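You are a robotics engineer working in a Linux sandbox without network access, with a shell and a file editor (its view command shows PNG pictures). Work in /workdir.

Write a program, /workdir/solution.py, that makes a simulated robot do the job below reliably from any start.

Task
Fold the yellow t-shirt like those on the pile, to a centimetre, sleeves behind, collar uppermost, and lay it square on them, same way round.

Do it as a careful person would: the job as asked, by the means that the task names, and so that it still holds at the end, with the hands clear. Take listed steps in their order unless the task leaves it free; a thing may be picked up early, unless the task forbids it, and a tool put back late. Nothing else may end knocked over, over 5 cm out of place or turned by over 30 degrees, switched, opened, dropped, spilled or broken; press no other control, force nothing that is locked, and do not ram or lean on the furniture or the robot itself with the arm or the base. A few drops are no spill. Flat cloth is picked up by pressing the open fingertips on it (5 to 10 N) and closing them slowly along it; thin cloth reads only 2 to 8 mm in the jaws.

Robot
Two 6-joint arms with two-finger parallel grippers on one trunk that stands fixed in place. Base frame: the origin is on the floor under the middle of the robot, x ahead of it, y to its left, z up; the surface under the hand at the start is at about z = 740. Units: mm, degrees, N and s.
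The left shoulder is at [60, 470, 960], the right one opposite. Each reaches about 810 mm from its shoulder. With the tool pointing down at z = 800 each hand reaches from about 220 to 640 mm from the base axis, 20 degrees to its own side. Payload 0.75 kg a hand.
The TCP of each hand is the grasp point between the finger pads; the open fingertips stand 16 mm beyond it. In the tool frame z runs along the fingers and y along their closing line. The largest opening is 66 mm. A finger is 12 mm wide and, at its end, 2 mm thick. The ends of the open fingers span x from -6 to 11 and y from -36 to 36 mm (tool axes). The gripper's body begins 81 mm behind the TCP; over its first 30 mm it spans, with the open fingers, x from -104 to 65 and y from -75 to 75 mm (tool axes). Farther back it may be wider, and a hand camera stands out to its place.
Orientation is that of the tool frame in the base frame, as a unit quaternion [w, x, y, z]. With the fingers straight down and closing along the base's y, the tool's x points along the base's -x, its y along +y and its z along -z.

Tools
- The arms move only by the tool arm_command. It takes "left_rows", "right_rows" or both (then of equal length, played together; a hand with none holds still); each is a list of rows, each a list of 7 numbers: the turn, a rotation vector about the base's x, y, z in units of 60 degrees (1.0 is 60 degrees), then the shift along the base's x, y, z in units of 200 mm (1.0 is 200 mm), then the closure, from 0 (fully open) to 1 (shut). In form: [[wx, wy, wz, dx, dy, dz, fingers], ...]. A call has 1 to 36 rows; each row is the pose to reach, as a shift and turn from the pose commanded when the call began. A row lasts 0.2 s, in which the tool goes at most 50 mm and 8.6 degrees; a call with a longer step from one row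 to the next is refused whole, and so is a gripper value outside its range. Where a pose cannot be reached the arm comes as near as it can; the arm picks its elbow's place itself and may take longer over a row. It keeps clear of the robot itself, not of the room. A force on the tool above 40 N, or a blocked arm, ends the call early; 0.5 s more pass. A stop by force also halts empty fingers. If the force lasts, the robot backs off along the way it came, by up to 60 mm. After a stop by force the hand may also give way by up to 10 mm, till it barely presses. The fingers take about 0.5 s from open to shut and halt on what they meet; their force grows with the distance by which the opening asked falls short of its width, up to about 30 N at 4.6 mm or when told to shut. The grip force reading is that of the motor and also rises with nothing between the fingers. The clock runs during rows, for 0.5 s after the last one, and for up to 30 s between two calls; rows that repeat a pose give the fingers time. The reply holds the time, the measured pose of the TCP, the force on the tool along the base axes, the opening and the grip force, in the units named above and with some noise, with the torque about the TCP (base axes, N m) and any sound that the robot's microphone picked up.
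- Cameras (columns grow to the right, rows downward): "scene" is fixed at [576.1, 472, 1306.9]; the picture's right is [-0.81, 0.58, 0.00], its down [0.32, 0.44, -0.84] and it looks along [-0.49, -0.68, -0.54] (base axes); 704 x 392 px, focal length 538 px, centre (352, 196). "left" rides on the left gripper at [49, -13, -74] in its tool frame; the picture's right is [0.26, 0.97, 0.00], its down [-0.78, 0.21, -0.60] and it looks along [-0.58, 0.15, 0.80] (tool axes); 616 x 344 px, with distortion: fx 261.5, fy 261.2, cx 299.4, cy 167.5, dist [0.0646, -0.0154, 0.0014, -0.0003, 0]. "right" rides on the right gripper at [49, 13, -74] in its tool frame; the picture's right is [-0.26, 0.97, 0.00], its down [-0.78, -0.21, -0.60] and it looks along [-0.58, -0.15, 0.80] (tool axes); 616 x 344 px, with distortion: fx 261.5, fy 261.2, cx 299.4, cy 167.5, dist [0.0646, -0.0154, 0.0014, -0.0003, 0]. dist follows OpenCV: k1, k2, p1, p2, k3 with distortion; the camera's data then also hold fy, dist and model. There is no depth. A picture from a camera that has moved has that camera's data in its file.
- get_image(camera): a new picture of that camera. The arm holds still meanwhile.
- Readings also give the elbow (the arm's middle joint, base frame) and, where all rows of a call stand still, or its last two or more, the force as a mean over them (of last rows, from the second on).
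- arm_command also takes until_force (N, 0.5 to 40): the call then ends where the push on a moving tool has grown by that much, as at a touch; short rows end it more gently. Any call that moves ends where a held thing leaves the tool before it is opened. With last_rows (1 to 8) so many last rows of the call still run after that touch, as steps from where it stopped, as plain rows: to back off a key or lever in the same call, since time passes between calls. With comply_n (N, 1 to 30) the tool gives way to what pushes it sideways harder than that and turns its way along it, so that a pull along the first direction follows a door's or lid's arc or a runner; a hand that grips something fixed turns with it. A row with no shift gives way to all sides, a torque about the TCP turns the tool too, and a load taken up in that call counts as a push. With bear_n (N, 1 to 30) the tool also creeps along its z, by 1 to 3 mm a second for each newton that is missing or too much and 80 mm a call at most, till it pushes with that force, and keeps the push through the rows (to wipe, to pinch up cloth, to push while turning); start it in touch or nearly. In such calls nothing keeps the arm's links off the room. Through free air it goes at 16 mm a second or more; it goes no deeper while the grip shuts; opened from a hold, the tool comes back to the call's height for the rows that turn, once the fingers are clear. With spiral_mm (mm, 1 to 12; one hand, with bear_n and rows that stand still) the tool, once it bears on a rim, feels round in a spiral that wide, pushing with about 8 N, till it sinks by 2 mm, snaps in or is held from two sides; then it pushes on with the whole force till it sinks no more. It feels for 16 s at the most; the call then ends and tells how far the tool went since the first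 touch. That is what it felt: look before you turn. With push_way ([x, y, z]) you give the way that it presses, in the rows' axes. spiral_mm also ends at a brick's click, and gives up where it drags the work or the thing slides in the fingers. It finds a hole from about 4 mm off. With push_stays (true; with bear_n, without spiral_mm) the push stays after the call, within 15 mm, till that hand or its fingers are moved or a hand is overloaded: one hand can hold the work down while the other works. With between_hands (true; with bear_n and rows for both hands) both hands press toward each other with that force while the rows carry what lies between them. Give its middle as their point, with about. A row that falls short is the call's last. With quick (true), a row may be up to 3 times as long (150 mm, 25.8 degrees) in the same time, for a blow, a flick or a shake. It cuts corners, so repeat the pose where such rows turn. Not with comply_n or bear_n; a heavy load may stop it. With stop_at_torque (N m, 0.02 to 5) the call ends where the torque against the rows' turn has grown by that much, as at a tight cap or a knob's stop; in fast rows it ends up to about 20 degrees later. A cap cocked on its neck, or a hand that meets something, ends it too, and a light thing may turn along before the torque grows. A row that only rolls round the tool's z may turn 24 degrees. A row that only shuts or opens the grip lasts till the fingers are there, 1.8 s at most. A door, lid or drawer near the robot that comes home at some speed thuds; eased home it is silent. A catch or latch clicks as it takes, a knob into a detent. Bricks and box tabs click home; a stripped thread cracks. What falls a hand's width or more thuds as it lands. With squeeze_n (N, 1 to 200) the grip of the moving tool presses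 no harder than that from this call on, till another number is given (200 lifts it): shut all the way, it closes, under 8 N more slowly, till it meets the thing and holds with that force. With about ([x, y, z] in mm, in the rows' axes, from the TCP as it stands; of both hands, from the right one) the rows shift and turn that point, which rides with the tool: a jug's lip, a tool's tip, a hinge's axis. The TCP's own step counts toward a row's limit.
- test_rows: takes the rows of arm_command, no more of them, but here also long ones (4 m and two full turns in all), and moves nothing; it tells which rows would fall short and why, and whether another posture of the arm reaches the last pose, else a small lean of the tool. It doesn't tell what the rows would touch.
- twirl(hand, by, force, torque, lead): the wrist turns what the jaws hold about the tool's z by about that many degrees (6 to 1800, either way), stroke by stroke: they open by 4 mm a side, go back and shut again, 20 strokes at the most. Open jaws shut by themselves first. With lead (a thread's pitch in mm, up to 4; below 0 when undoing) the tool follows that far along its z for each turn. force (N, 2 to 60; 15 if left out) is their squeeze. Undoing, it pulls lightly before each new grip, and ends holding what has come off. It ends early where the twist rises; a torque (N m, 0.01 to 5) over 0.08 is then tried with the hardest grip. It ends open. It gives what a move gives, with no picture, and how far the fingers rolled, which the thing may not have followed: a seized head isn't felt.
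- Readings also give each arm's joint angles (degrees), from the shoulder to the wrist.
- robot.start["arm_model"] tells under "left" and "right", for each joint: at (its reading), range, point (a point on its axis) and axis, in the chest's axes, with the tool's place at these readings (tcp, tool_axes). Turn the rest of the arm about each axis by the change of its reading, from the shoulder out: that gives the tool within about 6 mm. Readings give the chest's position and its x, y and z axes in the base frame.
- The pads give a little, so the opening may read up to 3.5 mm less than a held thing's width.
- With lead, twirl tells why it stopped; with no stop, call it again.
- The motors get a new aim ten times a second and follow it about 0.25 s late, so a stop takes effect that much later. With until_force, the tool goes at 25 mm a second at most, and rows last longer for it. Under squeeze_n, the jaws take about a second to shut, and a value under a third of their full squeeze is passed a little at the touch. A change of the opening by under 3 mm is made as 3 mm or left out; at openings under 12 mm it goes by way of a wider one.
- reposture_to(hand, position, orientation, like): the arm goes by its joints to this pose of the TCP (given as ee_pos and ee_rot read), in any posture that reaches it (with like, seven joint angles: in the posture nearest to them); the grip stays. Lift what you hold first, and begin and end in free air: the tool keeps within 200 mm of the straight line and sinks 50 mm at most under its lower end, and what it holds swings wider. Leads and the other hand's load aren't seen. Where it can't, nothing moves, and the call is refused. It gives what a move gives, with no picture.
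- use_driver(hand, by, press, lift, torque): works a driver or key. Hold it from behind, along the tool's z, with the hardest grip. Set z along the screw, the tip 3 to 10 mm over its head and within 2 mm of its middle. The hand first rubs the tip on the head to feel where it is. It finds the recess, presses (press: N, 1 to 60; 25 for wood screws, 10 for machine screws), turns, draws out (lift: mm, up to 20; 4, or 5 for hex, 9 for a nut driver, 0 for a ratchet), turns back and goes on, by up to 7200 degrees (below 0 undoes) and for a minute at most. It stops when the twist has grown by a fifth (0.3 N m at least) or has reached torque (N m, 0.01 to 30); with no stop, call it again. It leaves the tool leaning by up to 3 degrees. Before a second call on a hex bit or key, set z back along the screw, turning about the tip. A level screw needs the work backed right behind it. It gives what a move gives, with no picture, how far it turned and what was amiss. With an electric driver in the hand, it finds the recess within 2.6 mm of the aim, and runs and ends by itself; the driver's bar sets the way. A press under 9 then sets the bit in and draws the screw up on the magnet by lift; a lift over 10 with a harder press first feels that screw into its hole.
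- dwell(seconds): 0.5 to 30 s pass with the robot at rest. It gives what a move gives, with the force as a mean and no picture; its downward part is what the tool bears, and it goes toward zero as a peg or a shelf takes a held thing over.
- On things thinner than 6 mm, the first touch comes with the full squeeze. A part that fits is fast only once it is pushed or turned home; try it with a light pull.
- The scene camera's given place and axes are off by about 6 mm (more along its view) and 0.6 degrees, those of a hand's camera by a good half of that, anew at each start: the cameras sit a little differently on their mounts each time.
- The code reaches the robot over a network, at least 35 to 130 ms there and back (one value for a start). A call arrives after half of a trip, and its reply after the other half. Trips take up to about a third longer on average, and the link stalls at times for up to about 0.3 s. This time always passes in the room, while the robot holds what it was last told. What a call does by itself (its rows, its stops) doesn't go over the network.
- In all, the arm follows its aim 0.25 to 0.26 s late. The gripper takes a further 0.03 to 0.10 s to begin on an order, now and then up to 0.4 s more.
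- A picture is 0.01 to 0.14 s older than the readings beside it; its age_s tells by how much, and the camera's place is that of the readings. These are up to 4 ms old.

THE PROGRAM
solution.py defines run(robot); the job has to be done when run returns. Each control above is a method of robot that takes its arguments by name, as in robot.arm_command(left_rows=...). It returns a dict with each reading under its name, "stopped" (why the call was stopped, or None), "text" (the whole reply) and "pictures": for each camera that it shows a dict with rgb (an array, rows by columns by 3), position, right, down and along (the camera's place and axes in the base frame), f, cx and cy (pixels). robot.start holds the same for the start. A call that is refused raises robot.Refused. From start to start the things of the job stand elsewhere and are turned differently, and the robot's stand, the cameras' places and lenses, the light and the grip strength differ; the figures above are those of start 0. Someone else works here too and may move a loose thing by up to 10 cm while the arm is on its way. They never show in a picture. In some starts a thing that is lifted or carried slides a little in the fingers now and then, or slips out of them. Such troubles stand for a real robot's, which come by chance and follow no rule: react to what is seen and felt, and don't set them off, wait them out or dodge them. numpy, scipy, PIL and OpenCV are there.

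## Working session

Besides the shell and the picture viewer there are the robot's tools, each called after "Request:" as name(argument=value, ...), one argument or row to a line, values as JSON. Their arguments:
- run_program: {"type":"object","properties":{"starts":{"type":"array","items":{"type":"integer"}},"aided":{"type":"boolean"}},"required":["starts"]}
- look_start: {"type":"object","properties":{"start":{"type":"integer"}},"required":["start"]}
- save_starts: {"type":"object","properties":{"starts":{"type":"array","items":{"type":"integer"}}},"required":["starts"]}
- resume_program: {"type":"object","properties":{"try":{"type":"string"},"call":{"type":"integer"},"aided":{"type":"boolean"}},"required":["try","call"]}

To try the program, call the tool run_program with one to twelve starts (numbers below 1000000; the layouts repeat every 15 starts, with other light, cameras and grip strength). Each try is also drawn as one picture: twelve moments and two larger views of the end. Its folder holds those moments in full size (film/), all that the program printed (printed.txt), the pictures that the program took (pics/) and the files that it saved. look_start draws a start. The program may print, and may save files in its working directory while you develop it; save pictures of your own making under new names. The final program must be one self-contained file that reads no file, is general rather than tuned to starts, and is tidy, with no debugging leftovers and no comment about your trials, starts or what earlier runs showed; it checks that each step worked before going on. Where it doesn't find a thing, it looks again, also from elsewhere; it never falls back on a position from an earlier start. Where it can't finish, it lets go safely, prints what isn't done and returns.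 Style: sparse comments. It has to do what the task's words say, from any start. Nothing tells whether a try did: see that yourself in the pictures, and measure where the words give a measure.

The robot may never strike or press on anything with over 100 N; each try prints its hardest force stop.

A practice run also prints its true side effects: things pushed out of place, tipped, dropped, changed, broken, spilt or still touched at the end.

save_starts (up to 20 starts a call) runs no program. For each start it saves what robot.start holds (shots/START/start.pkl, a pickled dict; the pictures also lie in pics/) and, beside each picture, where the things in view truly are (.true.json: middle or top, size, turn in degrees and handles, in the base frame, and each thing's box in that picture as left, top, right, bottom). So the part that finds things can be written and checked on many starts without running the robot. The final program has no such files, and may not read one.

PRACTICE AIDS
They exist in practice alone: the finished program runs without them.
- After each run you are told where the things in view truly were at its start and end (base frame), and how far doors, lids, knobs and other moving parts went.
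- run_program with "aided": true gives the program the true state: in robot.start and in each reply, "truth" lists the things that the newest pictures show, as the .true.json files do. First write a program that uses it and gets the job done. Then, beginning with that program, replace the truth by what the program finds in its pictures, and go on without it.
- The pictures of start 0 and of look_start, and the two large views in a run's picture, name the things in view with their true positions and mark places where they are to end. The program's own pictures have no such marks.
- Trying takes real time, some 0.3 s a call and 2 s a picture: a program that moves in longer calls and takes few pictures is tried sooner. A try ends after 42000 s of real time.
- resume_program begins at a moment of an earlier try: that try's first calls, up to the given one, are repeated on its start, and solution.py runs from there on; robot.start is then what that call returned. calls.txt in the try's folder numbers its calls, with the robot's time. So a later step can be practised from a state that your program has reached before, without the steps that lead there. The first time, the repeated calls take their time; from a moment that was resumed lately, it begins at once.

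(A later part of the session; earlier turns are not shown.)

```bash
cd /workdir; cat src/see.py src/shape.py
```

```text
class Grid:
    """A map of a level plane, seen from above: rows run along x, columns along y."""

    def __init__(self, low, high, step):
        self.low, self.step = np.array(low, float), step
        self.xy = np.stack(np.meshgrid(*(np.arange(a, b, step) for a, b in zip(low, high)), indexing="ij"), -1)
        self.shape = self.xy.shape[:2]

    def points(self, height):
        return np.dstack([self.xy, np.full(self.shape, TABLE + height)])

    def place(self, cells):
        return self.low + self.step * np.asarray(cells, float)

    def cells(self, xy):
        return (np.asarray(xy, float) - self.low) / self.step

    def sample(self, image, xy, outside=0.0):
        cells = np.moveaxis(self.cells(xy), -1, 0)
        values = ndimage.map_coordinates(image, cells.reshape(2, -1), output=float, order=1, cval=outside)
        return values.reshape(cells.shape[1:])

    def draw(self, polygon):
        image = np.zeros(self.shape, np.uint8)
        cv2.fillPoly(image, [np.round(16 * self.cells(polygon)[:, ::-1]).astype(np.int32)], 1, shift=4)
        return image > 0


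class View:
    """One picture. Its camera's pose is the given one, corrected by basis @ errors."""

    ERRORS = {"left": slice(0, 12), "right": slice(12, 24), "scene": slice(24, 30)}
    SPREAD = np.array(([1.2, 0.5, 0.5, 2.5, 2.0, 2.5] + [0.3] * 3 + [2.0] * 3) * 2 + [0.5] * 3 + [5.0] * 3)

    def __init__(self, camera, picture, arm=None, hand_pose=None):
        self.camera, self.rgb = camera, picture["rgb"]
        self.focal = np.array([picture["f"], picture.get("fy", picture["f"])])
        self.centre = np.array([picture["cx"], picture["cy"]])
        self.dist = np.array(picture.get("dist", np.zeros(5)), float)
        self.given = np.stack([picture[k] for k in ("right", "down", "along")], 1), np.array(picture["position"])
        block = np.eye(6)
        if arm:
            axes, points, _ = arm.chain(*hand_pose)
            joints = np.vstack([axes.T, np.radians(np.cross(axes, self.given[1] - points)).T])
            block = np.hstack([joints, np.kron(np.eye(2), hand_pose[1])])
        self.basis = np.zeros((6, len(self.SPREAD)))
        self.basis[:, self.ERRORS[camera]] = block
        self.R, self.eye = self.given

    def colours(self):
        return Colours(self)

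    def correct(self, errors):
        change = self.basis @ errors
        self.R, self.eye = turn(change[:3]) @ self.given[0], self.given[1] + change[3:]
        return self

    def project(self, points):
        local = ((points - self.eye) @ self.R).astype(np.float32)
        x, y = np.moveaxis(local[..., :2] / np.maximum(local[..., 2:], 1e-3), -1, 0)
        r2 = np.minimum(x * x + y * y, 3)
        k1, k2, p1, p2, k3 = self.dist
        scale = 1 + r2 * (k1 + r2 * (k2 + r2 * k3))
        u = x * scale + 2 * p1 * x * y + p2 * (r2 + 2 * x * x)
        v = y * scale + 2 * p2 * x * y + p1 * (r2 + 2 * y * y)
        return np.where(r2[..., None] < 3, np.stack([u, v], -1) * self.focal + self.centre, -99).astype(np.float32)

    def warp(self, image, points):
        return cv2.remap(image, self.project(points), None, cv2.INTER_LINEAR)

    def steepness(self, points):
        return unit(self.eye - points)[..., 2]

    def grain(self, grid):
        """The bare table's grain laid out on grid, and where it is seen."""
        rgb = cv2.GaussianBlur(self.rgb.astype(np.float32), (0, 0), 0.7) + 3
        warmth, light = np.log(rgb[..., 0] / rgb[..., 2]), rgb.mean(-1)
        bright = light > 0.55 * np.percentile(light, 85)
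        usual = np.median(warmth[bright & (np.abs(warmth) < 0.5)])
        bare = cv2.erode(np.float32(bright & (warmth > usual - 0.15) & (warmth < usual + 0.45)), np.ones((7, 7)))
        points = grid.points(0)
        signal, bare = np.moveaxis(self.warp(np.dstack([warmth - 0.5 * np.log(light), bare]), points), -1, 0)
        seen = np.float32((bare > 0.99) & (self.steepness(points) > 0.43))
        fine, coarse = (blur(signal * seen, s) / (blur(seen, s) + 1e-6) for s in (0.8, 4))
        return np.clip(fine - coarse, -0.08, 0.08) * seen, seen


def blur(image, sigma):
    return cv2.GaussianBlur(np.asarray(image, np.float32), (0, 0), sigma)


def match_grain(first, second, reach, least, half=20):
    """Cells of the first map and the cells of the second that show the same patch of table."""
    (a, seen_a), (b, seen_b) = first, second
    cover = np.minimum(*(cv2.blur(seen, (2 * half, 2 * half)) for seen in (seen_a, seen_b)))
    b = np.pad(b, reach)
    found = []
    for i, j in half * (1 + np.argwhere(cover[half:-half:half, half:-half:half] > 0.75)):
        score = cv2.matchTemplate(b[i - half:i + half + 2 * reach, j - half:j + half + 2 * reach],
                                  a[i - half:i + half, j - half:j + half], cv2.TM_CCORR_NORMED)
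        p, q = np.unravel_index(score.argmax(), score.shape)
        if score[p, q] > least and 0 < min(p, q) and max(p, q) < 2 * reach:
            nudge = [(s[0] - s[2]) / (2 * (s[0] + s[2]) - 4 * s[1] - 1e-9)
                     for s in (score[p - 1:p + 2, q], score[p, q - 1:q + 2])]
            found.append([[i, j], [i + p - reach + nudge[0], j + q - reach + nudge[1]]])
    return np.reshape(found, (-1, 2, 2)) - 0.5


def calibrate(views, errors):
    """Joint and camera errors that make all views agree on the table's grain, and the hands that saw too little of it."""
    grid = Grid((180, -640), (820, 640), 2.0)
    basis = np.array([v.basis for v in views])
    for reach, least in ((24, 0.5), (14, 0.55), (6, 0.6), (3, 0.65)):
        maps = [v.correct(errors).grain(grid) for v in views]
        index, rays = [], []
        for pair in itertools.combinations(range(len(views)), 2):
            for cells in match_grain(maps[pair[0]], maps[pair[1]], reach, least):
                index.append(pair)
                rays.append([(at(grid.place(c), 0) - views[k].eye) @ views[k].R for k, c in zip(pair, cells)])
        if len(index) < 20:
            return errors, HANDS
        index, rays = np.array(index), np.array(rays)
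        for step in range(20):
            for v in views:
                v.correct(errors)
            eyes = np.array([v.eye for v in views])[index]
            sight = np.einsum("nkij,nkj->nki", np.array([v.R for v in views])[index], rays)
            sight *= (TABLE - eyes[..., 2:]) / sight[..., 2:]
            # The grain runs along y, so a match tells less in that direction.
            weights = np.array([1.0, 0.5])
            gap = np.diff((eyes + sight)[..., :2], axis=1)[:, 0] * weights
            moves = np.concatenate([np.radians(np.cross(np.eye(3), sight[:, :, None])),
                                    np.broadcast_to(np.eye(3), (*index.shape, 3, 3))], 2)
            moves = (moves - moves[..., 2:] * (sight / sight[..., 2:])[:, :, None])[..., :2] * weights
            slope = np.diff(np.einsum("nkmi,nkmp->nkip", moves, basis[index]), axis=1)[:, 0]
            trust = 0.3 / (1 + (gap ** 2).sum(1) / max(1.0, reach * 0.8 ** step) ** 2)
            normal = np.einsum("n,nip,niq->pq", trust, slope, slope, optimize=True) + np.diag(View.SPREAD ** -2)
            pull = np.einsum("n,nip,ni->p", trust, slope, gap) + errors / View.SPREAD ** 2
            errors = errors - np.linalg.solve(normal, pull)
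    for v in views:
        v.correct(errors)
    agreed = index[np.linalg.norm(gap, axis=1) < 2]
    note("cal", [sum(views[k].camera == hand for k in agreed.ravel()) for hand in HANDS])  #D
    return errors, [hand for hand in HANDS if sum(views[k].camera == hand for k in agreed.ravel()) < 100]


class Colours:
    """What the pixels of a view show, judged against the bare table's colour."""

    def __init__(self, view):
        rgb = blur(view.rgb, 0.6) + 4
        light = rgb.mean(-1)
        bare = (light > 0.7 * np.percentile(light, 90)) & (np.ptp(np.log(rgb), axis=-1) < 0.45)
        white = np.percentile(rgb[bare] if bare.any() else rgb.reshape(-1, 3), 60, axis=0)
        clipped = (rgb[..., 2] > 250) & (white.min() > 250)
        rgb /= white
        r, g, b = np.moveaxis(np.log(rgb), -1, 0)
        self.yellow, self.red = np.maximum(r, g) - b, r - g
        self.blue = b - np.where(clipped, r, np.maximum(r, g))
        self.tinted = np.maximum(abs(r - b), abs(2 * g - r - b))
        soft = blur(rgb, 1.0)
        robot = (soft.max(-1) < 0.45) & (np.ptp(soft, axis=-1) < 0.09)
        robot = cv2.morphologyEx(np.uint8(robot), cv2.MORPH_OPEN, np.ones((5, 5)))
        self.clear = cv2.erode(np.float32(1 - robot), np.ones((9, 9)), borderValue=0)


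MAP = Grid((130, -640), (830, 640), 2.0)


def carve(views, height, colour):
    """The least that any view shows of a colour at that height over each cell; nan where none sees the cell."""
    points = MAP.points(height)
    least = np.full(MAP.shape, np.nan, np.float32)
    for view in views:
        layers = np.dstack([getattr(view.colours, colour), view.colours.clear])
        value, clear = np.moveaxis(view.warp(layers, points), -1, 0)
        least = np.fmin(least, np.where((clear > 0.99) & (view.steepness(points) > 0.5), value, np.nan))
    return least


def depth_map(mask):
    """How far each cell lies inside the mask; below zero outside."""
    inner, outer = (ndimage.distance_transform_edt(m) - 0.5 for m in (mask, ~mask))
    return np.float32(MAP.step * np.where(mask, inner, -outer))


class Frame:
    """Axes on the table: the first along angle, the second to its left."""

    def __init__(self, origin, angle):
        self.origin, self.angle = np.array(origin, float), angle
        self.axes = np.array([heading(angle), heading(angle + 90)])

    def __call__(self, local):
        return self.origin + np.asarray(local, float) @ self.axes

    def local(self, xy):
        return (np.asarray(xy, float) - self.origin) @ self.axes.T


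class Shape:
    """The largest patch of a colour."""

    def __init__(self, views, heights, colour, level):
        signal = np.fmax.reduce([carve(views, height, colour) for height in np.ravel(heights)])
        self.views, self.seen = views, ~np.isnan(signal)
        nearest = ndimage.distance_transform_edt(~self.seen, return_distances=False, return_indices=True)
        labels, count = ndimage.label(ndimage.binary_opening(signal[tuple(nearest)] > level, iterations=2))
        sizes = np.bincount(labels[self.seen], minlength=count + 1)[1:]
        if not count or sizes.max() * MAP.step ** 2 < 3000:
            raise Trouble(f"no {colour} shirt is in sight")
        self.mask = ndimage.binary_fill_holes(labels == 1 + sizes.argmax())
        self.middle, self.field = MAP.xy[self.mask & self.seen].mean(0), depth_map(self.mask)
        rim = max(cv2.findContours(np.uint8(self.mask), cv2.RETR_EXTERNAL, cv2.CHAIN_APPROX_NONE)[0], key=len)
        self.rim = MAP.place(rim[:, 0, ::-1])
        self.in_view = np.mean(self.seen[rim[:, 0, 1], rim[:, 0, 0]])

    def depth(self, xy):
        """How far inside the outline the points lie."""
        return MAP.sample(self.field, xy, -99)

    def edge(self, frame, across, way):
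        """How far the outline reaches along a direction of the frame, on lines at the given offsets across it."""
        steps, way = np.arange(-450, 450, 0.5), np.array(way, float)
        lines = np.multiply.outer(across, np.abs(way[::-1]))[..., None, :] + steps[:, None] * way
        inside = self.depth(frame(lines)) > 0
        met, reach = inside.any(-1), steps[-1 - np.argmax(inside[..., ::-1], -1)]
        if met.mean() < 0.6:
            raise Trouble("the shirt doesn't lie where it should")
        return np.where(met, reach, reach.min())[()]

    def fit(self, points, frame):
        """The frame near the given one that puts points on the outline, and their mean distance from it."""
        points = points[MAP.sample(np.float32(self.seen), frame(points)) > 0.5]
        if len(points) < 12:
            return frame, np.inf

        def gaps(p):
            return self.depth(Frame(p[:2], p[2])(points))
        best = optimize.least_squares(gaps, [*frame.origin, frame.angle], loss="soft_l1", f_scale=3,
                                      x_scale=[1, 1, 0.3])
        return Frame(best.x[:2], wrap(best.x[2])), np.abs(best.fun).mean()

    def print_area(self):
        """How much of the red print on the chest shows."""
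        return np.sum((carve(self.views, 10, "red") > 0.75) & self.mask) * MAP.step ** 2


def trace(corners, step=8.0):
    """Points along a polyline and along its mirror image."""
    corners = np.array(corners, float)
    half = np.vstack([np.linspace(a, b, max(2, int(np.linalg.norm(b - a) / step)))
                      for a, b in zip(corners, corners[1:])])
    return np.vstack([half, half * [1, -1]])


# Outlines of this kind of shirt: flat from the collar on, its body from the hem, and folded about its middle.
LENGTH = 385.0
SHOULDER = (25, 47, 115, 222), (10, 0, 40, 95)
COLLAR = trace([(12, 0), (10, 25), (0, 47), (13, 69)], 4)
FLAT = np.vstack([trace([(12, 0), (10, 25), (0, 47), (40, 115)]), trace([(190, 143), (370, 144)]),
                  trace([(384, 120), (384, 0)])])
BODY = np.vstack([trace([(-130, 144), (-15, 144)]), trace([(0, 130), (0, 0)])])
FOLDED = trace([(90, 0), (92, 30), (94, 47), (79, 73), (62, 86), (10, 85), (-70, 80), (-89, 69), (-95, 0)])


def find_shirt(views, height=4.0):
    return Shape(views, height, "yellow", 0.6)


def find_pile(views):
    return Shape(views, 45, "blue", 0.15)


class Sighting:
    """The shirt's outline in one view, to be compared with the shirt as other cameras see it."""

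    def __init__(self, view, shirt, height):
        yellow, points = carve([view], height, "yellow"), MAP.points(height)
        inside, outside = (ndimage.binary_opening(mask, iterations=2) for mask in (yellow > 0.6, yellow < 0.6))
        rim = inside & ndimage.binary_dilation(outside) & shirt.seen & (shirt.field > -70)
        self.rays = (points[rim & (view.steepness(points) > 0.75)][::4] - view.eye) @ view.R
        self.view, self.shirt, self.height = view, shirt, height

    def gaps(self, errors):
        view = self.view.correct(errors)
        sight = self.rays @ view.R.T
        return self.shirt.depth(view.eye[:2] + sight[:, :2] * (TABLE + self.height - view.eye[2]) / sight[:, 2:])


def match_outlines(sightings, errors):
    """Joint and camera errors that make the sightings agree, for cameras to which the table looks plain white."""
    free = np.unique(np.r_[tuple(View.ERRORS[s.view.camera] for s in sightings)])
    errors = errors.copy()

    def misfit(values):
        errors[free] = values
        # One view shows a little more cloth than several agree on, so only the differences of the gaps count.
        gaps = np.concatenate([g - g.mean() for g in (s.gaps(errors) for s in sightings) if len(g)] + [[0]])
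        return np.append(values / View.SPREAD[free], 0.3 * np.sign(gaps) * np.sqrt(np.log1p((gaps / 4) ** 2)))
    errors[free] = optimize.least_squares(misfit, errors[free], x_scale=View.SPREAD[free], max_nfev=40).x
    return errors


def cuffs(shirt):
    """For each hand a pinch (spot, heading, gap) on the end of cloth that sticks out on its side."""
    rim = shirt.rim
    spans = np.abs(rim[:, None, 1] - rim[:, 1])
    if spans.max() < 300:
        spans = np.linalg.norm(rim[:, None] - rim, axis=-1)
    ends = sorted(rim[list(np.unravel_index(spans.argmax(), spans.shape))], key=lambda end: -end[1])
    found = {}
    for hand, end in zip(HANDS, ends):
        out = SIDE[hand] * unit(ends[0] - ends[1])
        near = rim[np.linalg.norm(rim - end, axis=1) < 50] - end
        ring = near[np.linalg.norm(near, axis=1) > 46]
        along = unit(ring[np.argmax(ring @ out)])
        # A blunt end is gathered along its edge, a narrow one is straddled.
        if along @ out > -0.46:
            found[hand] = end + 25 * along - 12 * unit(out - (out @ along) * along), bearing(along), 42
        else:
            across = heading(bearing(out) + 90)
            chord = near[near @ out > -16] @ across
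            found[hand] = end - 17 * out + across * (chord.min() + chord.max()) / 2, bearing(across), 62
    return found
```

```bash
cd /workdir; cat src/prim.py src/push.py src/dbg.py; cat tmp/tab.sh tmp/sum.sh tmp/show.py
```

```text
def upright(arm, tip, across, lean=0.0, room=12.0):
    """A reachable tool pose whose fingertips are level and close along the heading across."""
    out = bearing(tip - arm.shoulder)
    yaw = out + wrap(2 * (across + 90 - out)) / 2
    for deg in sorted(np.arange(-24, 48, 2.0), key=lambda deg: max(deg - lean, 3 * (lean - deg))):
        if arm.room(tip, tool(yaw, deg)) >= room:
            return tool(yaw, deg)
    return arm.reachable(tip, tool(yaw, 30 * np.cos(np.radians(yaw - out))), room)


def travel(rig, goals):
    """Goes through free air, rolling each wrist the way round that its limits allow. An idle hand keeps aside."""
    def roll(arm, tip, R):
        return wrap(bearing(R[:, 1]) - 90 - bearing(tip - arm.shoulder))

    paths = {}
    for h in HANDS:
        tip, R, *closure = goals.get(h, (at((330, SIDE[h] * 380), 300), tool(-SIDE[h] * 20)))
        arm, (tip0, R0) = rig.arms[h], rig.goal[h]
        middle = (tip + tip0) / 2
        middle[2] = max(tip[2], tip0[2])
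        Q = turn(turn_between(R0, R) / 2) @ R0
        if abs(roll(arm, tip, R) - roll(arm, tip0, R0)) > 130:
            Q = tool(bearing(middle - arm.shoulder) + (roll(arm, tip, R) + roll(arm, tip0, R0)) / 2)
        paths[h] = [(middle, Q, *closure), (tip, R)]
    rig.follow(paths)
    rig.resync()


class Grip:
    """A pinch of cloth. The inner finger stands at spot while the outer one sweeps inward to it, or both meet there."""

    def __init__(self, arm, spot, inward, gap=38.0, lean=0.0, dip=1.0, centred=False):
        self.arm, self.spot, self.angle, self.gap = arm, np.array(spot, float), inward, gap
        self.sweep = heading(inward) * (0 if centred else 0.5)
        self.R = turn(-dip * np.append(heading(inward + 90), 0)) @ upright(arm, at(spot, 0), inward, lean)

    def tip(self, opening, height):
        """Where the hand is when its lower fingertip is at that height."""
        lowest = abs(self.R[2, 1]) * opening / 2 + 6 * abs(self.R[2, 0])
        return at(self.spot - self.sweep * opening, height + lowest)


def pinch(rig, grips, rows=3):
    """Presses the open fingertips on the cloth, closes them along it and lifts it a little."""
    travel(rig, {h: (g.tip(g.gap, 130), g.R, 1 - g.gap / JAW) for h, g in grips.items()})
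    rig.follow({h: [(g.tip(g.gap, 45),)] for h, g in grips.items()}, 30)
    rig.take_up_error(grips)
    for h in grips:
        sag = rig.goal[h][0][2] - rig.tip(h)[2]
        rig.trim[h][2] = np.clip(sag - np.clip(sag / 2, -4, 4), -25, 25)
    rig.follow({h: [(g.tip(g.gap, z),) for z in (18, 4, -5, -5)] for h, g in grips.items()})
    paths = {}
    for h, g in grips.items():
        low = -5 + np.clip((rig.force(h)[2] - 9) / 2.5, -3, 8)
        paths[h] = [(g.tip(opening, low), turn([0, 0, 0.6 * (-1) ** i]) @ g.R, 1 - opening / JAW)
                    for i, opening in enumerate(np.linspace(g.gap, 0, rows + 1)[1:])]
        paths[h] += [(g.tip(0, z), g.R) for z in (low + 1, low + 3, low + 11, 28)]
    try:
        rig.follow(paths)
    except Trouble as why:
        print(f"pinch: {why}; closing with less pressure")
        rig.follow({h: [(rig.tip(h) + up * UP, None, 1) for up in (5, 6, 7, 25)] for h in grips})
    rig.forget_error()
    for h in grips:
        if not rig.holds(h):
            raise Trouble(f"the {h} hand caught no cloth")


def arc(start, R0, end, R, rise, land, count=8):
    """Waypoints of half an ellipse over the table."""
    spin = turn_between(R0, R)
    return [(at(start + (end - start) * (1 - np.cos(a)) / 2, 28 + (land - 28) * a / np.pi + rise * np.sin(a)),
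             turn(a / np.pi * spin) @ R0) for a in np.linspace(0, np.pi, count + 2)[1:-1]]


def let_go(rig, ends, height, brush):
    """Opens the jaws at their ends (place, heading, tool pose) and strokes the pinched cloth down along the heading."""
    steps = ((0, 0, 1), (6, 0, 0.8), (13, 0, 0.6), (13 + 10 * brush, 1, 0.6), (13 + 24 * brush, 6, 0.6),
             (13 + 28 * brush, 45, 0.6), (13 + 28 * brush, 90, 0.6))
    rig.take_up_error(ends)
    rig.follow({h: [(at(end + ahead * heading(way), height + up), R, closure) for ahead, up, closure in steps]
                for h, (end, way, R) in ends.items()})
    rig.forget_error()


def peer(arm, target, yaw, tilt=10.0, distance=350.0):
    """The open hand's pose that shows target between its fingers, from at least tilt off the vertical."""
    poses = []
    for deg in np.arange(tilt, tilt + 21, 4):
        R = tool(yaw, deg - 29) @ turn([0, 0, 15 * arm.side])
        poses.append((target - distance * unit(R @ [-49, 13 * arm.side, 90]), R, 0))
    return max(poses, key=lambda pose: min(arm.room(*pose[:2]), 8))


def look(rig, poses):
    travel(rig, poses)
    return [rig.view(h) for h in poses]


def survey(rig, F, middle=190.0, end=100.0, height=4.0):
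    """The shirt as seen from both sides and from above its near end."""
    arms = rig.arms
    views = look(rig, {h: peer(arms[h], at(F((middle, SIDE[h] * 40)), 0), F.angle - 90 * SIDE[h], 24, 370)
                       for h in HANDS})
    near, far = HANDS if F((end, 0))[1] > -40 else HANDS[::-1]
    views += look(rig, {near: peer(arms[near], at(F((end, 0)), 0), F.angle, 8, 340),
                        far: peer(arms[far], at(F((end + 30, SIDE[far] * 170)), 0), F.angle - 60 * SIDE[far], 28, 380)})
    return find_shirt(rig.realign(views, height), height)


HALF = np.array([99.5, 90.0])
GYRATION = 63.0
PUSH_LEAN = 21.0
STAND_OFF = 28.0


def spin(deg):
    return np.exp(1j * np.radians(deg))


def pairs(z):
    return np.stack([np.real(z), np.imag(z)], -1)


@functools.cache
def strokes():
    """Straight strokes of a fingertip against the pile, in the pile's axes, with the shift and turn they give."""
    side, offset, slant, length = np.array(list(itertools.product(
        range(0, 360, 90), range(-60, 61, 15), range(-30, 31, 10), (15, 25, 38, 55, 75, 100, 125))), float).T
    half = np.where(side % 180, HALF[1], HALF[0])
    touch, stroke = spin(side) * (1j * offset - half), spin(side + slant) * length
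    shift, angle, stays = 0j, 0.0, True
    for _ in range(10):
        step = stroke / 10 / spin(side + angle)
        ahead = step.real / (1 + (offset / GYRATION) ** 2)
        twist = -offset * ahead / GYRATION ** 2
        offset = offset + step.imag + twist * half
        shift, angle = shift + ahead * spin(side + angle), angle + np.degrees(twist)
        stays &= (abs(offset) < 62) & (abs(angle) < 35)
    return [a[stays] for a in (touch, stroke, side + angle / 2, shift, angle)]


def push_tilt(arm, tip, facing):
    """The tilt along the pushed side that brings tip into reach; nan where none will do."""
    wrist = (tip - complex(*arm.shoulder[:2])) / spin(facing) - arm.length * np.sin(np.radians(PUSH_LEAN))
    lack = np.maximum(abs(wrist.imag) - np.sqrt(np.maximum(575 ** 2 - wrist.real ** 2, 0)), 0) / arm.length
    possible = (lack < 0.5) & (abs(wrist.real) < 575) & (abs(wrist) > 200) & (abs(np.angle(wrist, deg=True)) < 150)
    return np.where(possible, np.degrees(np.arcsin(np.minimum(lack, 1))) * np.sign(wrist.imag), np.nan)


def plan_push(arms, pile, miss, clearance):
    """The first of a few strokes that bring miss(place, angle) down: hand, start, end, facing,
    and the pile's place and angle after it."""
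    touch, stroke, facing, shift, angle = strokes()
    rim = np.array([a * HALF[0] + 1j * b * HALF[1] for a in (-1, -0.5, 0, 0.5, 1) for b in (-1, -0.5, 0, 0.5, 1)
                    if 1 in (abs(a), abs(b))])
    place, turned, cost, first = np.array([complex(*pile.origin)]), np.array([pile.angle]), np.zeros(1), None
    least, nearest = min(8, clearance(pairs(place + rim * spin(turned))).min() - 2), min(318, pile.origin[0] - 4)
    best = (miss(place, turned)[0] * 12, None)
    for _ in range(4):
        place, turned, cost = place[:, None], turned[:, None], cost[:, None]
        start, way, face = place + touch * spin(turned), stroke * spin(turned), turned + facing
        back = start - STAND_OFF * spin(face)
        tilts = np.array([np.maximum(*(abs(push_tilt(arms[h], p, face)) for p in (back, start + way))) for h in HANDS])
        tilts = np.where(np.isnan(tilts), 1e4, tilts)
        cost = cost + 60 + 0.2 * abs(stroke) + 0.6 * abs(angle) + tilts.min(0)
        cost[(clearance(pairs(back)) < 20) | (clearance(pairs(start + way)) < 20) | (back.real < 275)] = 1e4
        before = place, turned
        place, turned = place + shift * spin(turned), turned + angle
        cost[place.real < nearest] = 1e4
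        score = cost + 1.5 * miss(place, turned)
        i, j = np.unravel_index(np.argsort(score, None)[:6000], score.shape)
        free = cost[i, j] < 1e4
        for u in (0.5, 1):
            middle = (before[0][i, 0] + u * shift[j] * spin(before[1][i, 0]))[:, None]
            free &= clearance(pairs(middle + rim * spin(before[1][i, 0] + u * angle[j])[:, None])).min(1) > least
        i, j = i[free], j[free]
        if not len(i):
            break
        if first is None:
            first = np.array([(HANDS[tilts[:, 0, k].argmin()], start[0, k], start[0, k] + way[0, k], face[0, k],
                               place[0, k], turned[0, k]) for k in j], object)
        else:
            first = first[i]
        place, turned, cost = place[i, j], turned[i, j], cost[i, j]
        total = cost + 12 * miss(place, turned)
        if total.min() < best[0]:
            best = total.min(), first[total.argmin()]
        cells = np.round([place.real / 16, place.imag / 16, turned / 6])
        keep = np.sort(np.unique(cells, axis=1, return_index=True)[1])[:120]
        place, turned, cost, first = place[keep], turned[keep], cost[keep], first[keep]
    return best[1]


def push(rig, hand, start, end, facing):
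    """Strokes the lowest shirt of the pile with the shut fingers."""
    arm, normal = rig.arms[hand], heading(facing)
    tilt = max((float(push_tilt(arm, p, facing)) for p in (start - STAND_OFF * spin(facing), end)), key=abs)
    R = turn(np.append(normal, 0) * tilt) @ tool(facing, PUSH_LEAN)
    start, end, height = pairs(start), pairs(end) + 2 * normal, V["pz"] + 0.1 * abs(tilt)
    back = start - STAND_OFF * normal
    travel(rig, {hand: (at(back - 12 * normal, 140), R, 1)})
    rig.take_up_error([hand])
    rig.follow({hand: [(at(back, 26),)]})
    rig.take_up_error([hand])
    rig.trim[hand][2] = np.clip(26 + TABLE - rig.tip(hand)[2], -30, 30)
    rig.follow({hand: [(at(xy, height),) for xy in (back, back, start - 4 * normal, end, end)]}, 16)
    rig.follow({hand: [(at(end - 24 * normal, 16),), (at(end - 36 * normal, 140),)]})
    rig.forget_error()


import time, pickle, os

def note(*a):
    with open("notes.txt", "a") as f: print(*a, file=f)

class Spy:
    """Development wrapper: logs every call."""
    def __init__(s, robot):
        s.r = robot; s.start = robot.start; s.Refused = robot.Refused
        s.log = [dict(robot.start, tag="start")]; s.n = 0; s.rig = None; s.t0 = time.time()
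    def __getattr__(s, name):
        def call(**kw):
            t = time.time(); rep = getattr(s.r, name)(**kw); s.n += 1
            d = dict(rep, tag=name, args=kw, n=s.n)
            d["pictures"] = {k: dict(p, rgb=cv2.imencode(".jpg", p["rgb"], [1, 96])[1]) for k, p in rep["pictures"].items()}
            s.log.append(d)
            if name == "arm_command":
                hs = [h for h in HANDS if h + "_rows" in kw]; line = ""
                for h in hs:
                    R = Rotation.from_quat(np.roll(rep[h + "_ee_rot"], -1)).as_matrix()
                    tip = np.array(rep[h + "_ee_pos"]) + TIP * R[:, 2]
                    line += " | %s %s F%s o%.1f" % (h[0], np.round(tip).astype(int), np.round(rep[h + "_contact_force"]).astype(int), rep[h + "_opening"])
                note("[%d] t=%.1f r=%.0f rows=%d%s" % (s.n, rep["t"], time.time() - t, len(kw[hs[0] + "_rows"]), line))
                if rep["stopped"]: note("   STOPPED " + rep["stopped"])
                for l in rep["text"].split("\n"):
                    if l and not (l.startswith(("left_", "right_", "chest", "t:")) or "joints allow" in l or "stops so far" in l or l == rep["stopped"]): note("   !! " + l)
            return rep
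        return call
    def show(s):
        for d in s.log[::-1][:4]:
            for t in d.get("truth") or []:
                if "yellow" in t["name"]:
                    return note("   truth " + str({k: (np.array(v).astype(int).tolist() if k != "lies_open" else v) for k, v in t.items() if k in ("own_corners", "neck", "top_z", "lies_open", "corners")}))
    def pile(s):
        T = sorted([t for t in s.log[-1].get("truth") or [] if "folded" in t["name"]], key=lambda t: -t["centre"][2])
        if T: note("   pile", [(*map(int, t["centre"][:2]), int(wrap(t["yaw"] + 90))) for t in T])
    def stack(s, rim):
        T = [t for d in s.log[-4:] for t in d.get("truth") or []]
        P = sorted([t for t in T if "folded" in t["name"]], key=lambda t: -t["centre"][2]); Y = [t for t in T if "yellow" in t["name"]]
        if P and Y:
            F = Frame(P[0]["centre"][:2], P[0]["yaw"] + 90); y = Y[-1]
            f = lambda k: F.local(np.array(y[k])[..., :2]).round().astype(int).tolist()
            note("TRUE slab z", int(P[0]["centre"][2]), "corners", f("corners"), "own", f("own_corners"), "neck", f("neck"), "top", int(y["top_z"]))
            r = F.local(rim); note("BOX u", r[:, 0].min().round(), r[:, 0].max().round(), "w", r[:, 1].min().round(), r[:, 1].max().round(), "slab2", F.local(P[1]["centre"][:2]).round() if len(P) > 1 else "")
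    def save(s):
        pickle.dump(s.log, open("log.pkl", "wb")); pickle.dump(s.rig.errors, open("cal.pkl", "wb"))

def which():
    return int(re.search(r"start(\d+)", os.getcwd()).group(1))

def spy_on(robot):
    global SPY
    SPY = Spy(robot)
    V.update(VARIANTS.get(which(), {})); note(VARIANTS.get(which(), {}))
    return SPY

def film(rig, paths, F):
    for i in range(-1, len(paths["left"]) - 1):
        if i >= 0: rig.follow({h: p[i:i + 1] for h, p in paths.items()}, 28)
        rig.view("scene")
        for t in SPY.log[-1].get("truth") or []:
            if "yellow" in t["name"]:
                note("FILM", [(*F.local(rig.tip(h)[:2]).round(), round(rig.tip(h)[2] - TABLE)) for h in HANDS], F.local(np.array(t["own_corners"])[:, :2]).round().astype(int).tolist(), F.local(t["neck"][:2]).round(), int(t["neck"][2] - TABLE))
        SPY.pile()
    return {h: p[-1:] for h, p in paths.items()}

def resume(job):
    run, steps = V["resume"]; rig = job.rig
    rig.adopt(pickle.load(open(f"/workdir/runs/{run}/cal.pkl", "rb")))
    job.free = np.float32(np.minimum(MAP.xy[..., 0] - 195, 200))
    job.frame = job.place = Frame(*V["frame"]); job.home = job.pile = Frame(*V["pile"])
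    def do():
        job.look_at_pile(job.pile); job.home = job.pile
        if not steps.startswith("look"): job.look_at_shirt(height=6)
        for s in steps.split():
            if s == "look": job.look_at_packet()
            elif s in ("fold_corners", "fold_sleeves", "fold_hem", "fold_half", "stack"): job.retry(getattr(job, s))
            else: getattr(job, s)()
    job.do = do; job.return_pile = lambda: None
cd /workdir; for d in runs/$1_*; do echo ${d#*start} $(head -1 $d/notes.txt | tr -d "'{}:,") $(grep -E '^(short|flat|sleeve|widths|flares|packet)' $d/notes.txt | sed -E 's/\.[0-9]*//g; s/  +/ /g; s/^widths \[ ?([0-9]+ [0-9]+ [0-9]+ [0-9]+)[^]]*\] \[ ?([0-9]+ [0-9]+ [0-9]+ [0-9]+).*/(\1|\2)/; s/sleeve/s/; s/flares/f/; s/short [0-9]+ //; s/^packet .* (L [0-9]+ W [0-9]+).*/\1/; s/flat \[[^]]*\] -?[0-9]+ /g/' | tr '\n' ' '); done
cd /workdir; for d in runs/$1_*; do echo "== ${d#*start} $(head -1 $d/notes.txt | tr -d "'{}")"; grep -E "^(${2:-short|packet|BOX|TRUE|resync|   STOP})" $d/notes.txt | sed -E 's/^(packet \[[^]]*\] [-0-9]+ [-0-9]+ L [0-9]+ W [0-9]+).*/\1/; s/ own \[\[.*\]\] neck/ neck/; s/slab z 791 corners //; s/\.0//g; s/^resync (.).*/resync \1/' | cut -c1-100 | uniq | tr '\n' ';'; grep '^widths' $d/notes.txt | tail -1 | sed 's/\.[0-9]*//g; s/  */ /g'; done
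import sys,re,os;sys.path.insert(0,'/workdir/dev')
from off import *
S=module(('core','see','shape'))
def load(run):
    L,V,arms=views_of(S,run);e=pickle.load(open(f'/workdir/runs/{run}/cal.pkl','rb'))
    for v in V:v.correct(e)
    return L,V
def marks(run):
    """(tag, last call number, line) for the notes that follow a survey"""
    out=[];n=0
    for l in open(f'/workdir/runs/{run}/notes.txt'):
        m=re.match(r'\[(\d+)\] t=',l)
        if m:n=int(m.group(1))
        elif re.match(r'hem |widths|packet|STACK|flat|cuffs',l):
            t=l.split()[0]
            if out and out[-1][1]==n:
                if t in('STACK','flat'):out[-1]=(t,n,l)
            else:out.append((t,n,l))
    return out
if __name__=='__main__':
    # show.py cols res tags run...   tags: comma list, with [i] selection e.g. hem,flat,widths-1,packet0,STACK
    ims=[];cols=int(sys.argv[1]);res=float(sys.argv[2])
    for run in sys.argv[4:]:
        L,V=load(run);M=marks(run)
        for spec in sys.argv[3].split(','):
            tag,i=re.match(r'([A-Za-z]+)(-?\d*)',spec).groups();sel=[m for m in M if m[0]==tag]
            if i:sel=sel[int(i):][:1] or [None]
            for m in sel:
                if m is None:ims.append(np.zeros((9,9,3),np.uint8));continue
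                t,n,l=m;W=[v for v in V if n-3<=v.n<=n+2 and v.camera!='scene'];h=8
                g={'widths':((230,-235),(670,235)) if os.environ.get('WIDE') else ((230,-135),(670,165)),'packet':((400,-140),(680,160))}.get(t,((220,-250),(700,250)));g=((220,-240),(440,250)) if os.environ.get('TOP') else g;g=g2=S.Grid(*g,res);tr=W[-1].truth
                if t=='packet':h=22
                if t=='STACK':
                    v=[float(x) for x in re.findall(r'-?\d+\.?\d*',l)];F=S.Frame(v[4:6],v[6]);h=80
                    g=S.Grid((-140,-150),(140,150),res);g2=S.Grid((-140,-150),(140,150),res);g2.xy=F(g.xy);tr=None
                im,px=annotate(mosaic(S,W,g2,h),g,tr,f'{run[9:]} {n}')
                if t=='STACK':cv2.rectangle(im,px([99.5,90]),px([-99.5,-90]),(255,0,0))
                ims.append(im)
    sheet(ims,cols,'/workdir/tmp/a.png')
```

```bash
cd /workdir; cat runs/033_start156/printed.txt | head -30; grep -vE '^\[' runs/033_start156/notes.txt | cut -c1-170 | head -60; python tmp/show.py 4 1.6 cuffs,hem 033_start156
```

```text
spread: the shirt's body doesn't lie open and face down
spread: the shirt's body doesn't lie open and face down
spread: the shirt's body doesn't lie open and face down
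lay_flat: spread failed
spread: the shirt's body doesn't lie open and face down
spread: the shirt's body doesn't lie open and face down
draw_out: the shirt's body doesn't lie open and face down
draw_out: the shirt's body doesn't lie open and face down
draw_out: the shirt's body doesn't lie open and face down
lay_flat: draw_out failed
Not done: lay_flat failed
Not done: the pile isn't back in its place
{'send': 112, 'brush': 0.2, 'more': 14}
cal [753, 104]
home [ 514.3206694  -251.94998965] 28.017814442220953
place 25
pile seen [ 516. -251.] 28 1.1 1.0
   pile [(506, -248, 28), (503, -244, 29), (501, -251, 26)]
push right (525.8-143.4j) (557.4-238.2j) 281.3 (528.1-325j) -5.8
pile seen [ 526. -347.] -4 1.3 0.91
   pile [(518, -344, -4), (519, -340, -3), (518, -336, -4)]
SHIFTED -35
cuffs [(array([390., 241.]), -128, 42), (array([502., 104.]), 30, 62)]
   !! right hand out of reach, approached as far as the arm can: row 3 (row 3: joint 6 at its end (1 is at the shoulder); short by 2.0 mm and 3.0 degrees)
resync right [-2.  1. -6.] t: 85.0 left_ee_pos: [439.7, 219.3, 1091.5] left_ee_rot: [-0.057, 0.79, 0.61, 0.
   truth {'corners': [[371, -177, 741], [296, 140, 751], [245, 115, 750], [238, -209, 745]], 'top_z': 796, 'own_corners': [[296, 140, 751], [324, -3, 741], [275, -182, 77
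hem [396.  16.] 30.9 9.6 380.0
   truth {'corners': [[371, -177, 741], [296, 140, 751], [245, 115, 750], [238, -209, 745]], 'top_z': 796, 'own_corners': [[296, 140, 751], [324, -3, 741], [275, -182, 77
cuffs [(array([300., 111.]), 173, 62), (array([ 282., -199.]), 12, 42)]
   truth {'corners': [[561, 132, 743], [295, 234, 748], [284, -202, 757], [482, -142, 751]], 'top_z': 770, 'own_corners': [[295, 234, 748], [452, 16, 743], [295, -198, 76
hem [545. -26.] -13.0 10.6 1364.0
   truth {'corners': [[561, 132, 743], [295, 234, 748], [284, -202, 757], [482, -142, 751]], 'top_z': 770, 'own_corners': [[295, 234, 748], [452, 16, 743], [295, -198, 76
cuffs [(array([314., 199.]), 179, 62), (array([ 323., -197.]), 7, 42)]
   truth {'corners': [[468, -117, 748], [553, 163, 749], [281, 263, 742], [270, -172, 753]], 'top_z': 776, 'own_corners': [[281, 263, 742], [472, 72, 742], [284, -166, 74
hem [542.   5.] -12.1 10.8 672.0
   truth {'corners': [[468, -117, 748], [553, 163, 749], [281, 263, 742], [270, -172, 753]], 'top_z': 776, 'own_corners': [[281, 263, 742], [472, 72, 742], [284, -166, 74
cuffs [(array([308., 217.]), 180, 62), (array([ 319., -159.]), 22, 42)]
   truth {'corners': [[451, -116, 749], [538, 165, 749], [273, 263, 748], [268, -167, 748]], 'top_z': 775, 'own_corners': [[279, 268, 744], [458, 75, 742], [285, -160, 74
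hem [523.   2.] -15.8 11.2 636.0
   truth {'corners': [[451, -116, 749], [538, 165, 749], [273, 263, 748], [268, -167, 748]], 'top_z': 775, 'own_corners': [[279, 268, 744], [458, 75, 742], [285, -160, 74
cuffs [(array([298., 231.]), -179, 62), (array([ 326., -161.]), 24, 42)]
   truth {'corners': [[549, 131, 749], [286, 248, 742], [277, -172, 747], [498, -76, 743]], 'top_z': 787, 'own_corners': [[303, 259, 742], [479, 65, 742], [287, -164, 746
hem [501. -37.] -31.1 9.1 460.0
   truth {'corners': [[549, 131, 749], [286, 248, 742], [277, -172, 747], [498, -76, 743]], 'top_z': 787, 'own_corners': [[303, 259, 742], [479, 65, 742], [287, -164, 746
cuffs [(array([314., 223.]), -180, 62), (array([ 331., -158.]), 25, 42)]
   truth {'corners': [[465, -93, 743], [529, 110, 749], [283, 258, 747], [291, -175, 742]], 'top_z': 785, 'own_corners': [[291, 258, 742], [488, 72, 742], [294, -167, 745
hem [476. -49.] -31.7 8.0 388.0
SHIFTED -35
hem [476. -49.] -31.7 8.0 388.0
   truth {'corners': [[633, -115, 746], [617, 182, 745], [324, 194, 753], [469, -201, 750]], 'top_z': 774, 'own_corners': [[328, 201, 748], [577, 98, 742], [475, -193, 75
hem [639.  10.] -1.1 9.6 1464.0
   truth {'corners': [[633, -115, 746], [617, 182, 745], [324, 194, 753], [469, -201, 750]], 'top_z': 774, 'own_corners': [[328, 201, 748], [577, 98, 742], [475, -193, 75
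hem [640.  12.] -1.0 9.7 1480.0
   truth {'corners': [[633, -115, 746], [617, 182, 745], [324, 194, 753], [469, -201, 750]], 'top_z': 774, 'own_corners': [[328, 201, 748], [577, 98, 742], [475, -193, 75
hem [640.  12.] -1.1 9.6 1496.0
pile seen [ 526. -347.] -4 1.3 1.0
   pile [(518, -344, -4), (519, -340, -3), (518, -336, -4)]
push right (520-436.7j) (561.7-374.4j) 91.4 (526.8-287.2j) 6.6
pile seen [ 525. -297.] 14 1.2 1.0
   pile [(517, -294, 13), (517, -292, 12), (516, -291, 9)]
SHIFTED 29
```

View /workdir/tmp/a.png

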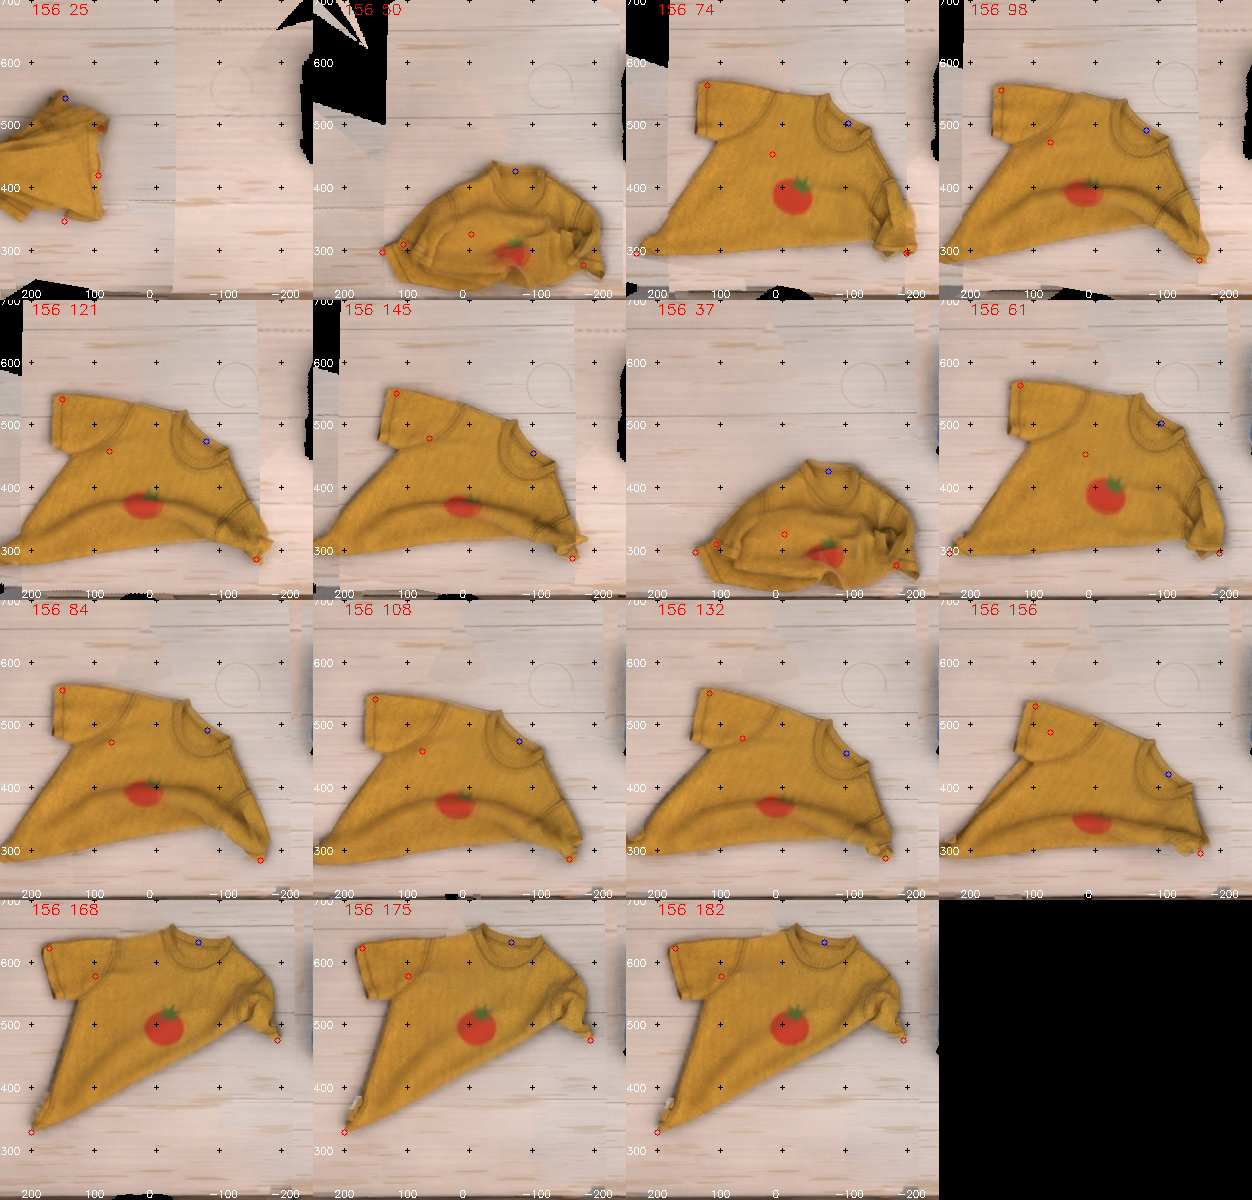

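```bash
cd /workdir; cat dev/off.py; grep -H '^cuffs' runs/0{28,29,30,31,33}_*/notes.txt | sed -E 's/runs\/([0-9]+)_start([0-9]+)\/notes.txt:/\1 \2 /; s/array//g' | awk '{k=$1" "$2; if(!(k in s)){s[k]=1; print $2%15, $0}}' | sort -n | cut -c1-110
```

```text
# offline helpers
import sys,pickle,types,time,os
import numpy as np
def module(parts=('core','see')):
    m=types.ModuleType('S');src=''.join(open(f'/workdir/src/{p}.py').read() for p in parts)
    exec(compile(src,'S','exec'),m.__dict__);return m
def views_of(S,run):
    L=pickle.load(open(f'/workdir/runs/{run}/log.pkl','rb'));V=[]
    arms={h:S.Arm(h,L[0]) for h in S.HANDS}
    for n,d in enumerate(L):
        if 'left_ee_pos' in d:last=d
        for k,p in d['pictures'].items():
            if p['rgb'].ndim<3:p=dict(p,rgb=cv2.imdecode(p['rgb'],1))
            if k=='scene':v=S.View(k,p)
            else:
                R=S.Rotation.from_quat(np.roll(last[k+'_ee_rot'],-1)).as_matrix()
                v=S.View(k,p,arms[k],(np.array(last[k+'_ee_pos'])+16*R[:,2],R))
            v.n=n;v.truth=d.get('truth');v.last=last;V.append(v)
    return L,V,arms
def shirt(truth):
    for t in truth or []:
        if 'yellow' in t['name']:return t
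import cv2
def mosaic(S,views,grid,height=3):
    P=grid.points(height);acc=0;W=0
    for v in views:
        rgb=v.rgb.astype(np.float32);b=cv2.GaussianBlur(rgb,(0,0),1)
        ref=np.percentile(b.mean(-1),85)
        dark=(b.max(-1)<0.5*ref)&(b.max(-1)-b.min(-1)<0.12*ref)
        ok=cv2.erode(np.float32(~dark),np.ones((7,7)),borderValue=0)
        ok=cv2.GaussianBlur(ok,(0,0),2)*ok
        d=np.linalg.norm(P-v.eye,axis=-1)
        w=v.warp(ok,P)*v.steepness(P)**8*(v.focal[0]/d)**4
        acc=acc+v.warp(rgb*190/ref,P)*w[...,None];W=W+w
    return np.clip(acc/(W[...,None]+1e-12),0,255).astype(np.uint8)
def annotate(img,grid,truth=None,text='',zoom=1,ticks=100):
    im=cv2.resize(np.ascontiguousarray(img[::-1,::-1]),None,fx=zoom,fy=zoom,interpolation=cv2.INTER_CUBIC)
    px=lambda p:tuple(int(round(a)) for a in ((np.array(grid.shape)-0.5-grid.cells(p[:2]))*zoom)[::-1])
    for x in range(-1000,1000,ticks):
        cv2.putText(im,str(x),(0,px([x,0])[1]+4),0,0.33,(255,255,255));cv2.putText(im,str(x),(px([0,x])[0]-10,im.shape[0]-3),0,0.33,(255,255,255))
        for y in range(-1000,1000,ticks):cv2.drawMarker(im,px([x,y]),(0,0,0),cv2.MARKER_CROSS,5)
    t=shirt(truth)
    if t and 'own_corners' in t:
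        for p in t['own_corners']:cv2.circle(im,px(p),3,(255,0,0),1)
        if 'neck' in t:cv2.circle(im,px(t['neck']),3,(0,0,255),1)
    cv2.putText(im,text,(30,14),0,0.5,(255,0,0))
    return im,px
def sheet(ims,cols,out):
    H=max(i.shape[0] for i in ims);W=max(i.shape[1] for i in ims);rows=(len(ims)+cols-1)//cols
    M=np.zeros((rows*H,cols*W,3),np.uint8)
    for j,i in enumerate(ims):M[j//cols*H:j//cols*H+i.shape[0],j%cols*W:j%cols*W+i.shape[1]]=i
    cv2.imwrite(out,M[...,::-1])
0 028 120 cuffs [(([318.,  97.]), -150, 42), (([367., -80.]), 7, 62)]
0 030 135 cuffs [(([316., 101.]), -150, 42), (([365., -80.]), 6, 62)]
0 031 150 cuffs [(([318., 101.]), -150, 42), (([367., -78.]), 7, 62)]
1 028 121 cuffs [(([337., 229.]), -126, 42), (([457.,  84.]), 32, 62)]
1 030 136 cuffs [(([339., 229.]), -126, 42), (([458.,  85.]), 31, 62)]
1 031 136 cuffs [(([338., 227.]), -128, 42), (([459.,  83.]), 31, 62)]
1 033 151 cuffs [(([338., 227.]), -128, 42), (([458.,  83.]), 31, 62)]
2 028 122 cuffs [(([251., 152.]), -121, 42), (([388.,  24.]), 38, 62)]
2 031 137 cuffs [(([253., 152.]), -121, 42), (([389.,  24.]), 38, 62)]
2 033 152 cuffs [(([253., 152.]), -121, 42), (([389.,  23.]), 38, 62)]
3 028 123 cuffs [(([412., 101.]), -156, 42), (([446., -83.]), 2, 62)]
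3 031 138 cuffs [(([412., 101.]), -156, 42), (([444., -83.]), 2, 62)]
3 033 153 cuffs [(([410.,  99.]), -156, 42), (([444., -83.]), 3, 62)]
4 031 139 cuffs [(([362.,  26.]), -123, 42), (([ 495., -105.]), 37, 62)]
4 033 154 cuffs [(([362.,  27.]), -124, 42), (([ 494., -106.]), 37, 62)]
5 030 125 cuffs [(([346.,  81.]), -140, 42), (([428., -88.]), 18, 62)]
5 031 140 cuffs [(([346.,  79.]), -140, 42), (([427., -88.]), 18, 62)]
5 033 155 cuffs [(([346.,  81.]), -142, 42), (([427., -87.]), 17, 62)]
6 030 126 cuffs [(([387., 249.]), -130, 42), (([501., 107.]), 30, 62)]
6 031 141 cuffs [(([387., 251.]), -130, 42), (([501., 107.]), 30, 62)]
6 033 156 cuffs [(([390., 241.]), -128, 42), (([502., 104.]), 30, 62)]
7 028 112 cuffs [(([318.,  14.]), -137, 42), (([ 410., -150.]), 20, 62)]
7 030 127 cuffs [(([316.,  14.]), -137, 42), (([ 411., -151.]), 21, 62)]
7 031 142 cuffs [(([316.,  12.]), -137, 42), (([ 411., -152.]), 21, 62)]
7 033 157 cuffs [(([316.,  12.]), -137, 42), (([ 411., -151.]), 22, 62)]
8 028 113 cuffs [(([378.,  79.]), -142, 42), (([453., -94.]), 16, 62)]
8 030 128 cuffs [(([376.,  79.]), -142, 42), (([452., -92.]), 16, 62)]
8 031 143 cuffs [(([378.,  79.]), -142, 42), (([453., -92.]), 16, 62)]
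8 033 158 cuffs [(([374.,  77.]), -142, 42), (([452., -92.]), 17, 62)]
9 028 114 cuffs [(([304., 116.]), -137, 42), (([395., -51.]), 20, 62)]
9 030 129 cuffs [(([305., 114.]), -138, 42), (([394., -51.]), 20, 62)]
9 033 159 cuffs [(([307., 114.]), -138, 42), (([397., -52.]), 20, 62)]
10 028 115 cuffs [(([390., -13.]), -142, 42), (([ 472., -181.]), 17, 62)]
10 031 130 cuffs [(([391., -14.]), -138, 42), (([ 473., -182.]), 18, 62)]
10 031 145 cuffs [(([392.,  -9.]), -140, 42), (([ 474., -179.]), 17, 62)]
10 033 130 cuffs [(([392., -14.]), -137, 42), (([ 474., -182.]), 17, 62)]
10 033 160 cuffs [(([390.,  -9.]), -140, 42), (([ 472., -179.]), 17, 62)]
11 028 116 cuffs [(([365., 127.]), -148, 42), (([416., -54.]), 8, 62)]
11 030 131 cuffs [(([361., 125.]), -149, 42), (([416., -54.]), 9, 62)]
11 033 161 cuffs [(([365., 127.]), -149, 42), (([420., -50.]), 9, 62)]
12 028 117 cuffs [(([245.,  52.]), -118, 42), (([389., -70.]), 41, 62)]
12 030 132 cuffs [(([247.,  52.]), -118, 42), (([390., -69.]), 41, 62)]
12 031 147 cuffs [(([247.,  52.]), -118, 42), (([389., -68.]), 41, 62)]
13 028 118 cuffs [(([335.,  -6.]), -144, 42), (([ 406., -181.]), 13, 62)]
13 030 133 cuffs [(([335.,  -4.]), -144, 42), (([ 407., -178.]), 15, 62)]
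14 028 119 cuffs [(([335.,  48.]), -155, 42), (([ 372., -135.]), 4, 62)]
14 030 134 cuffs [(([333.,  50.]), -155, 42), (([ 374., -130.]), 5, 62)]
```

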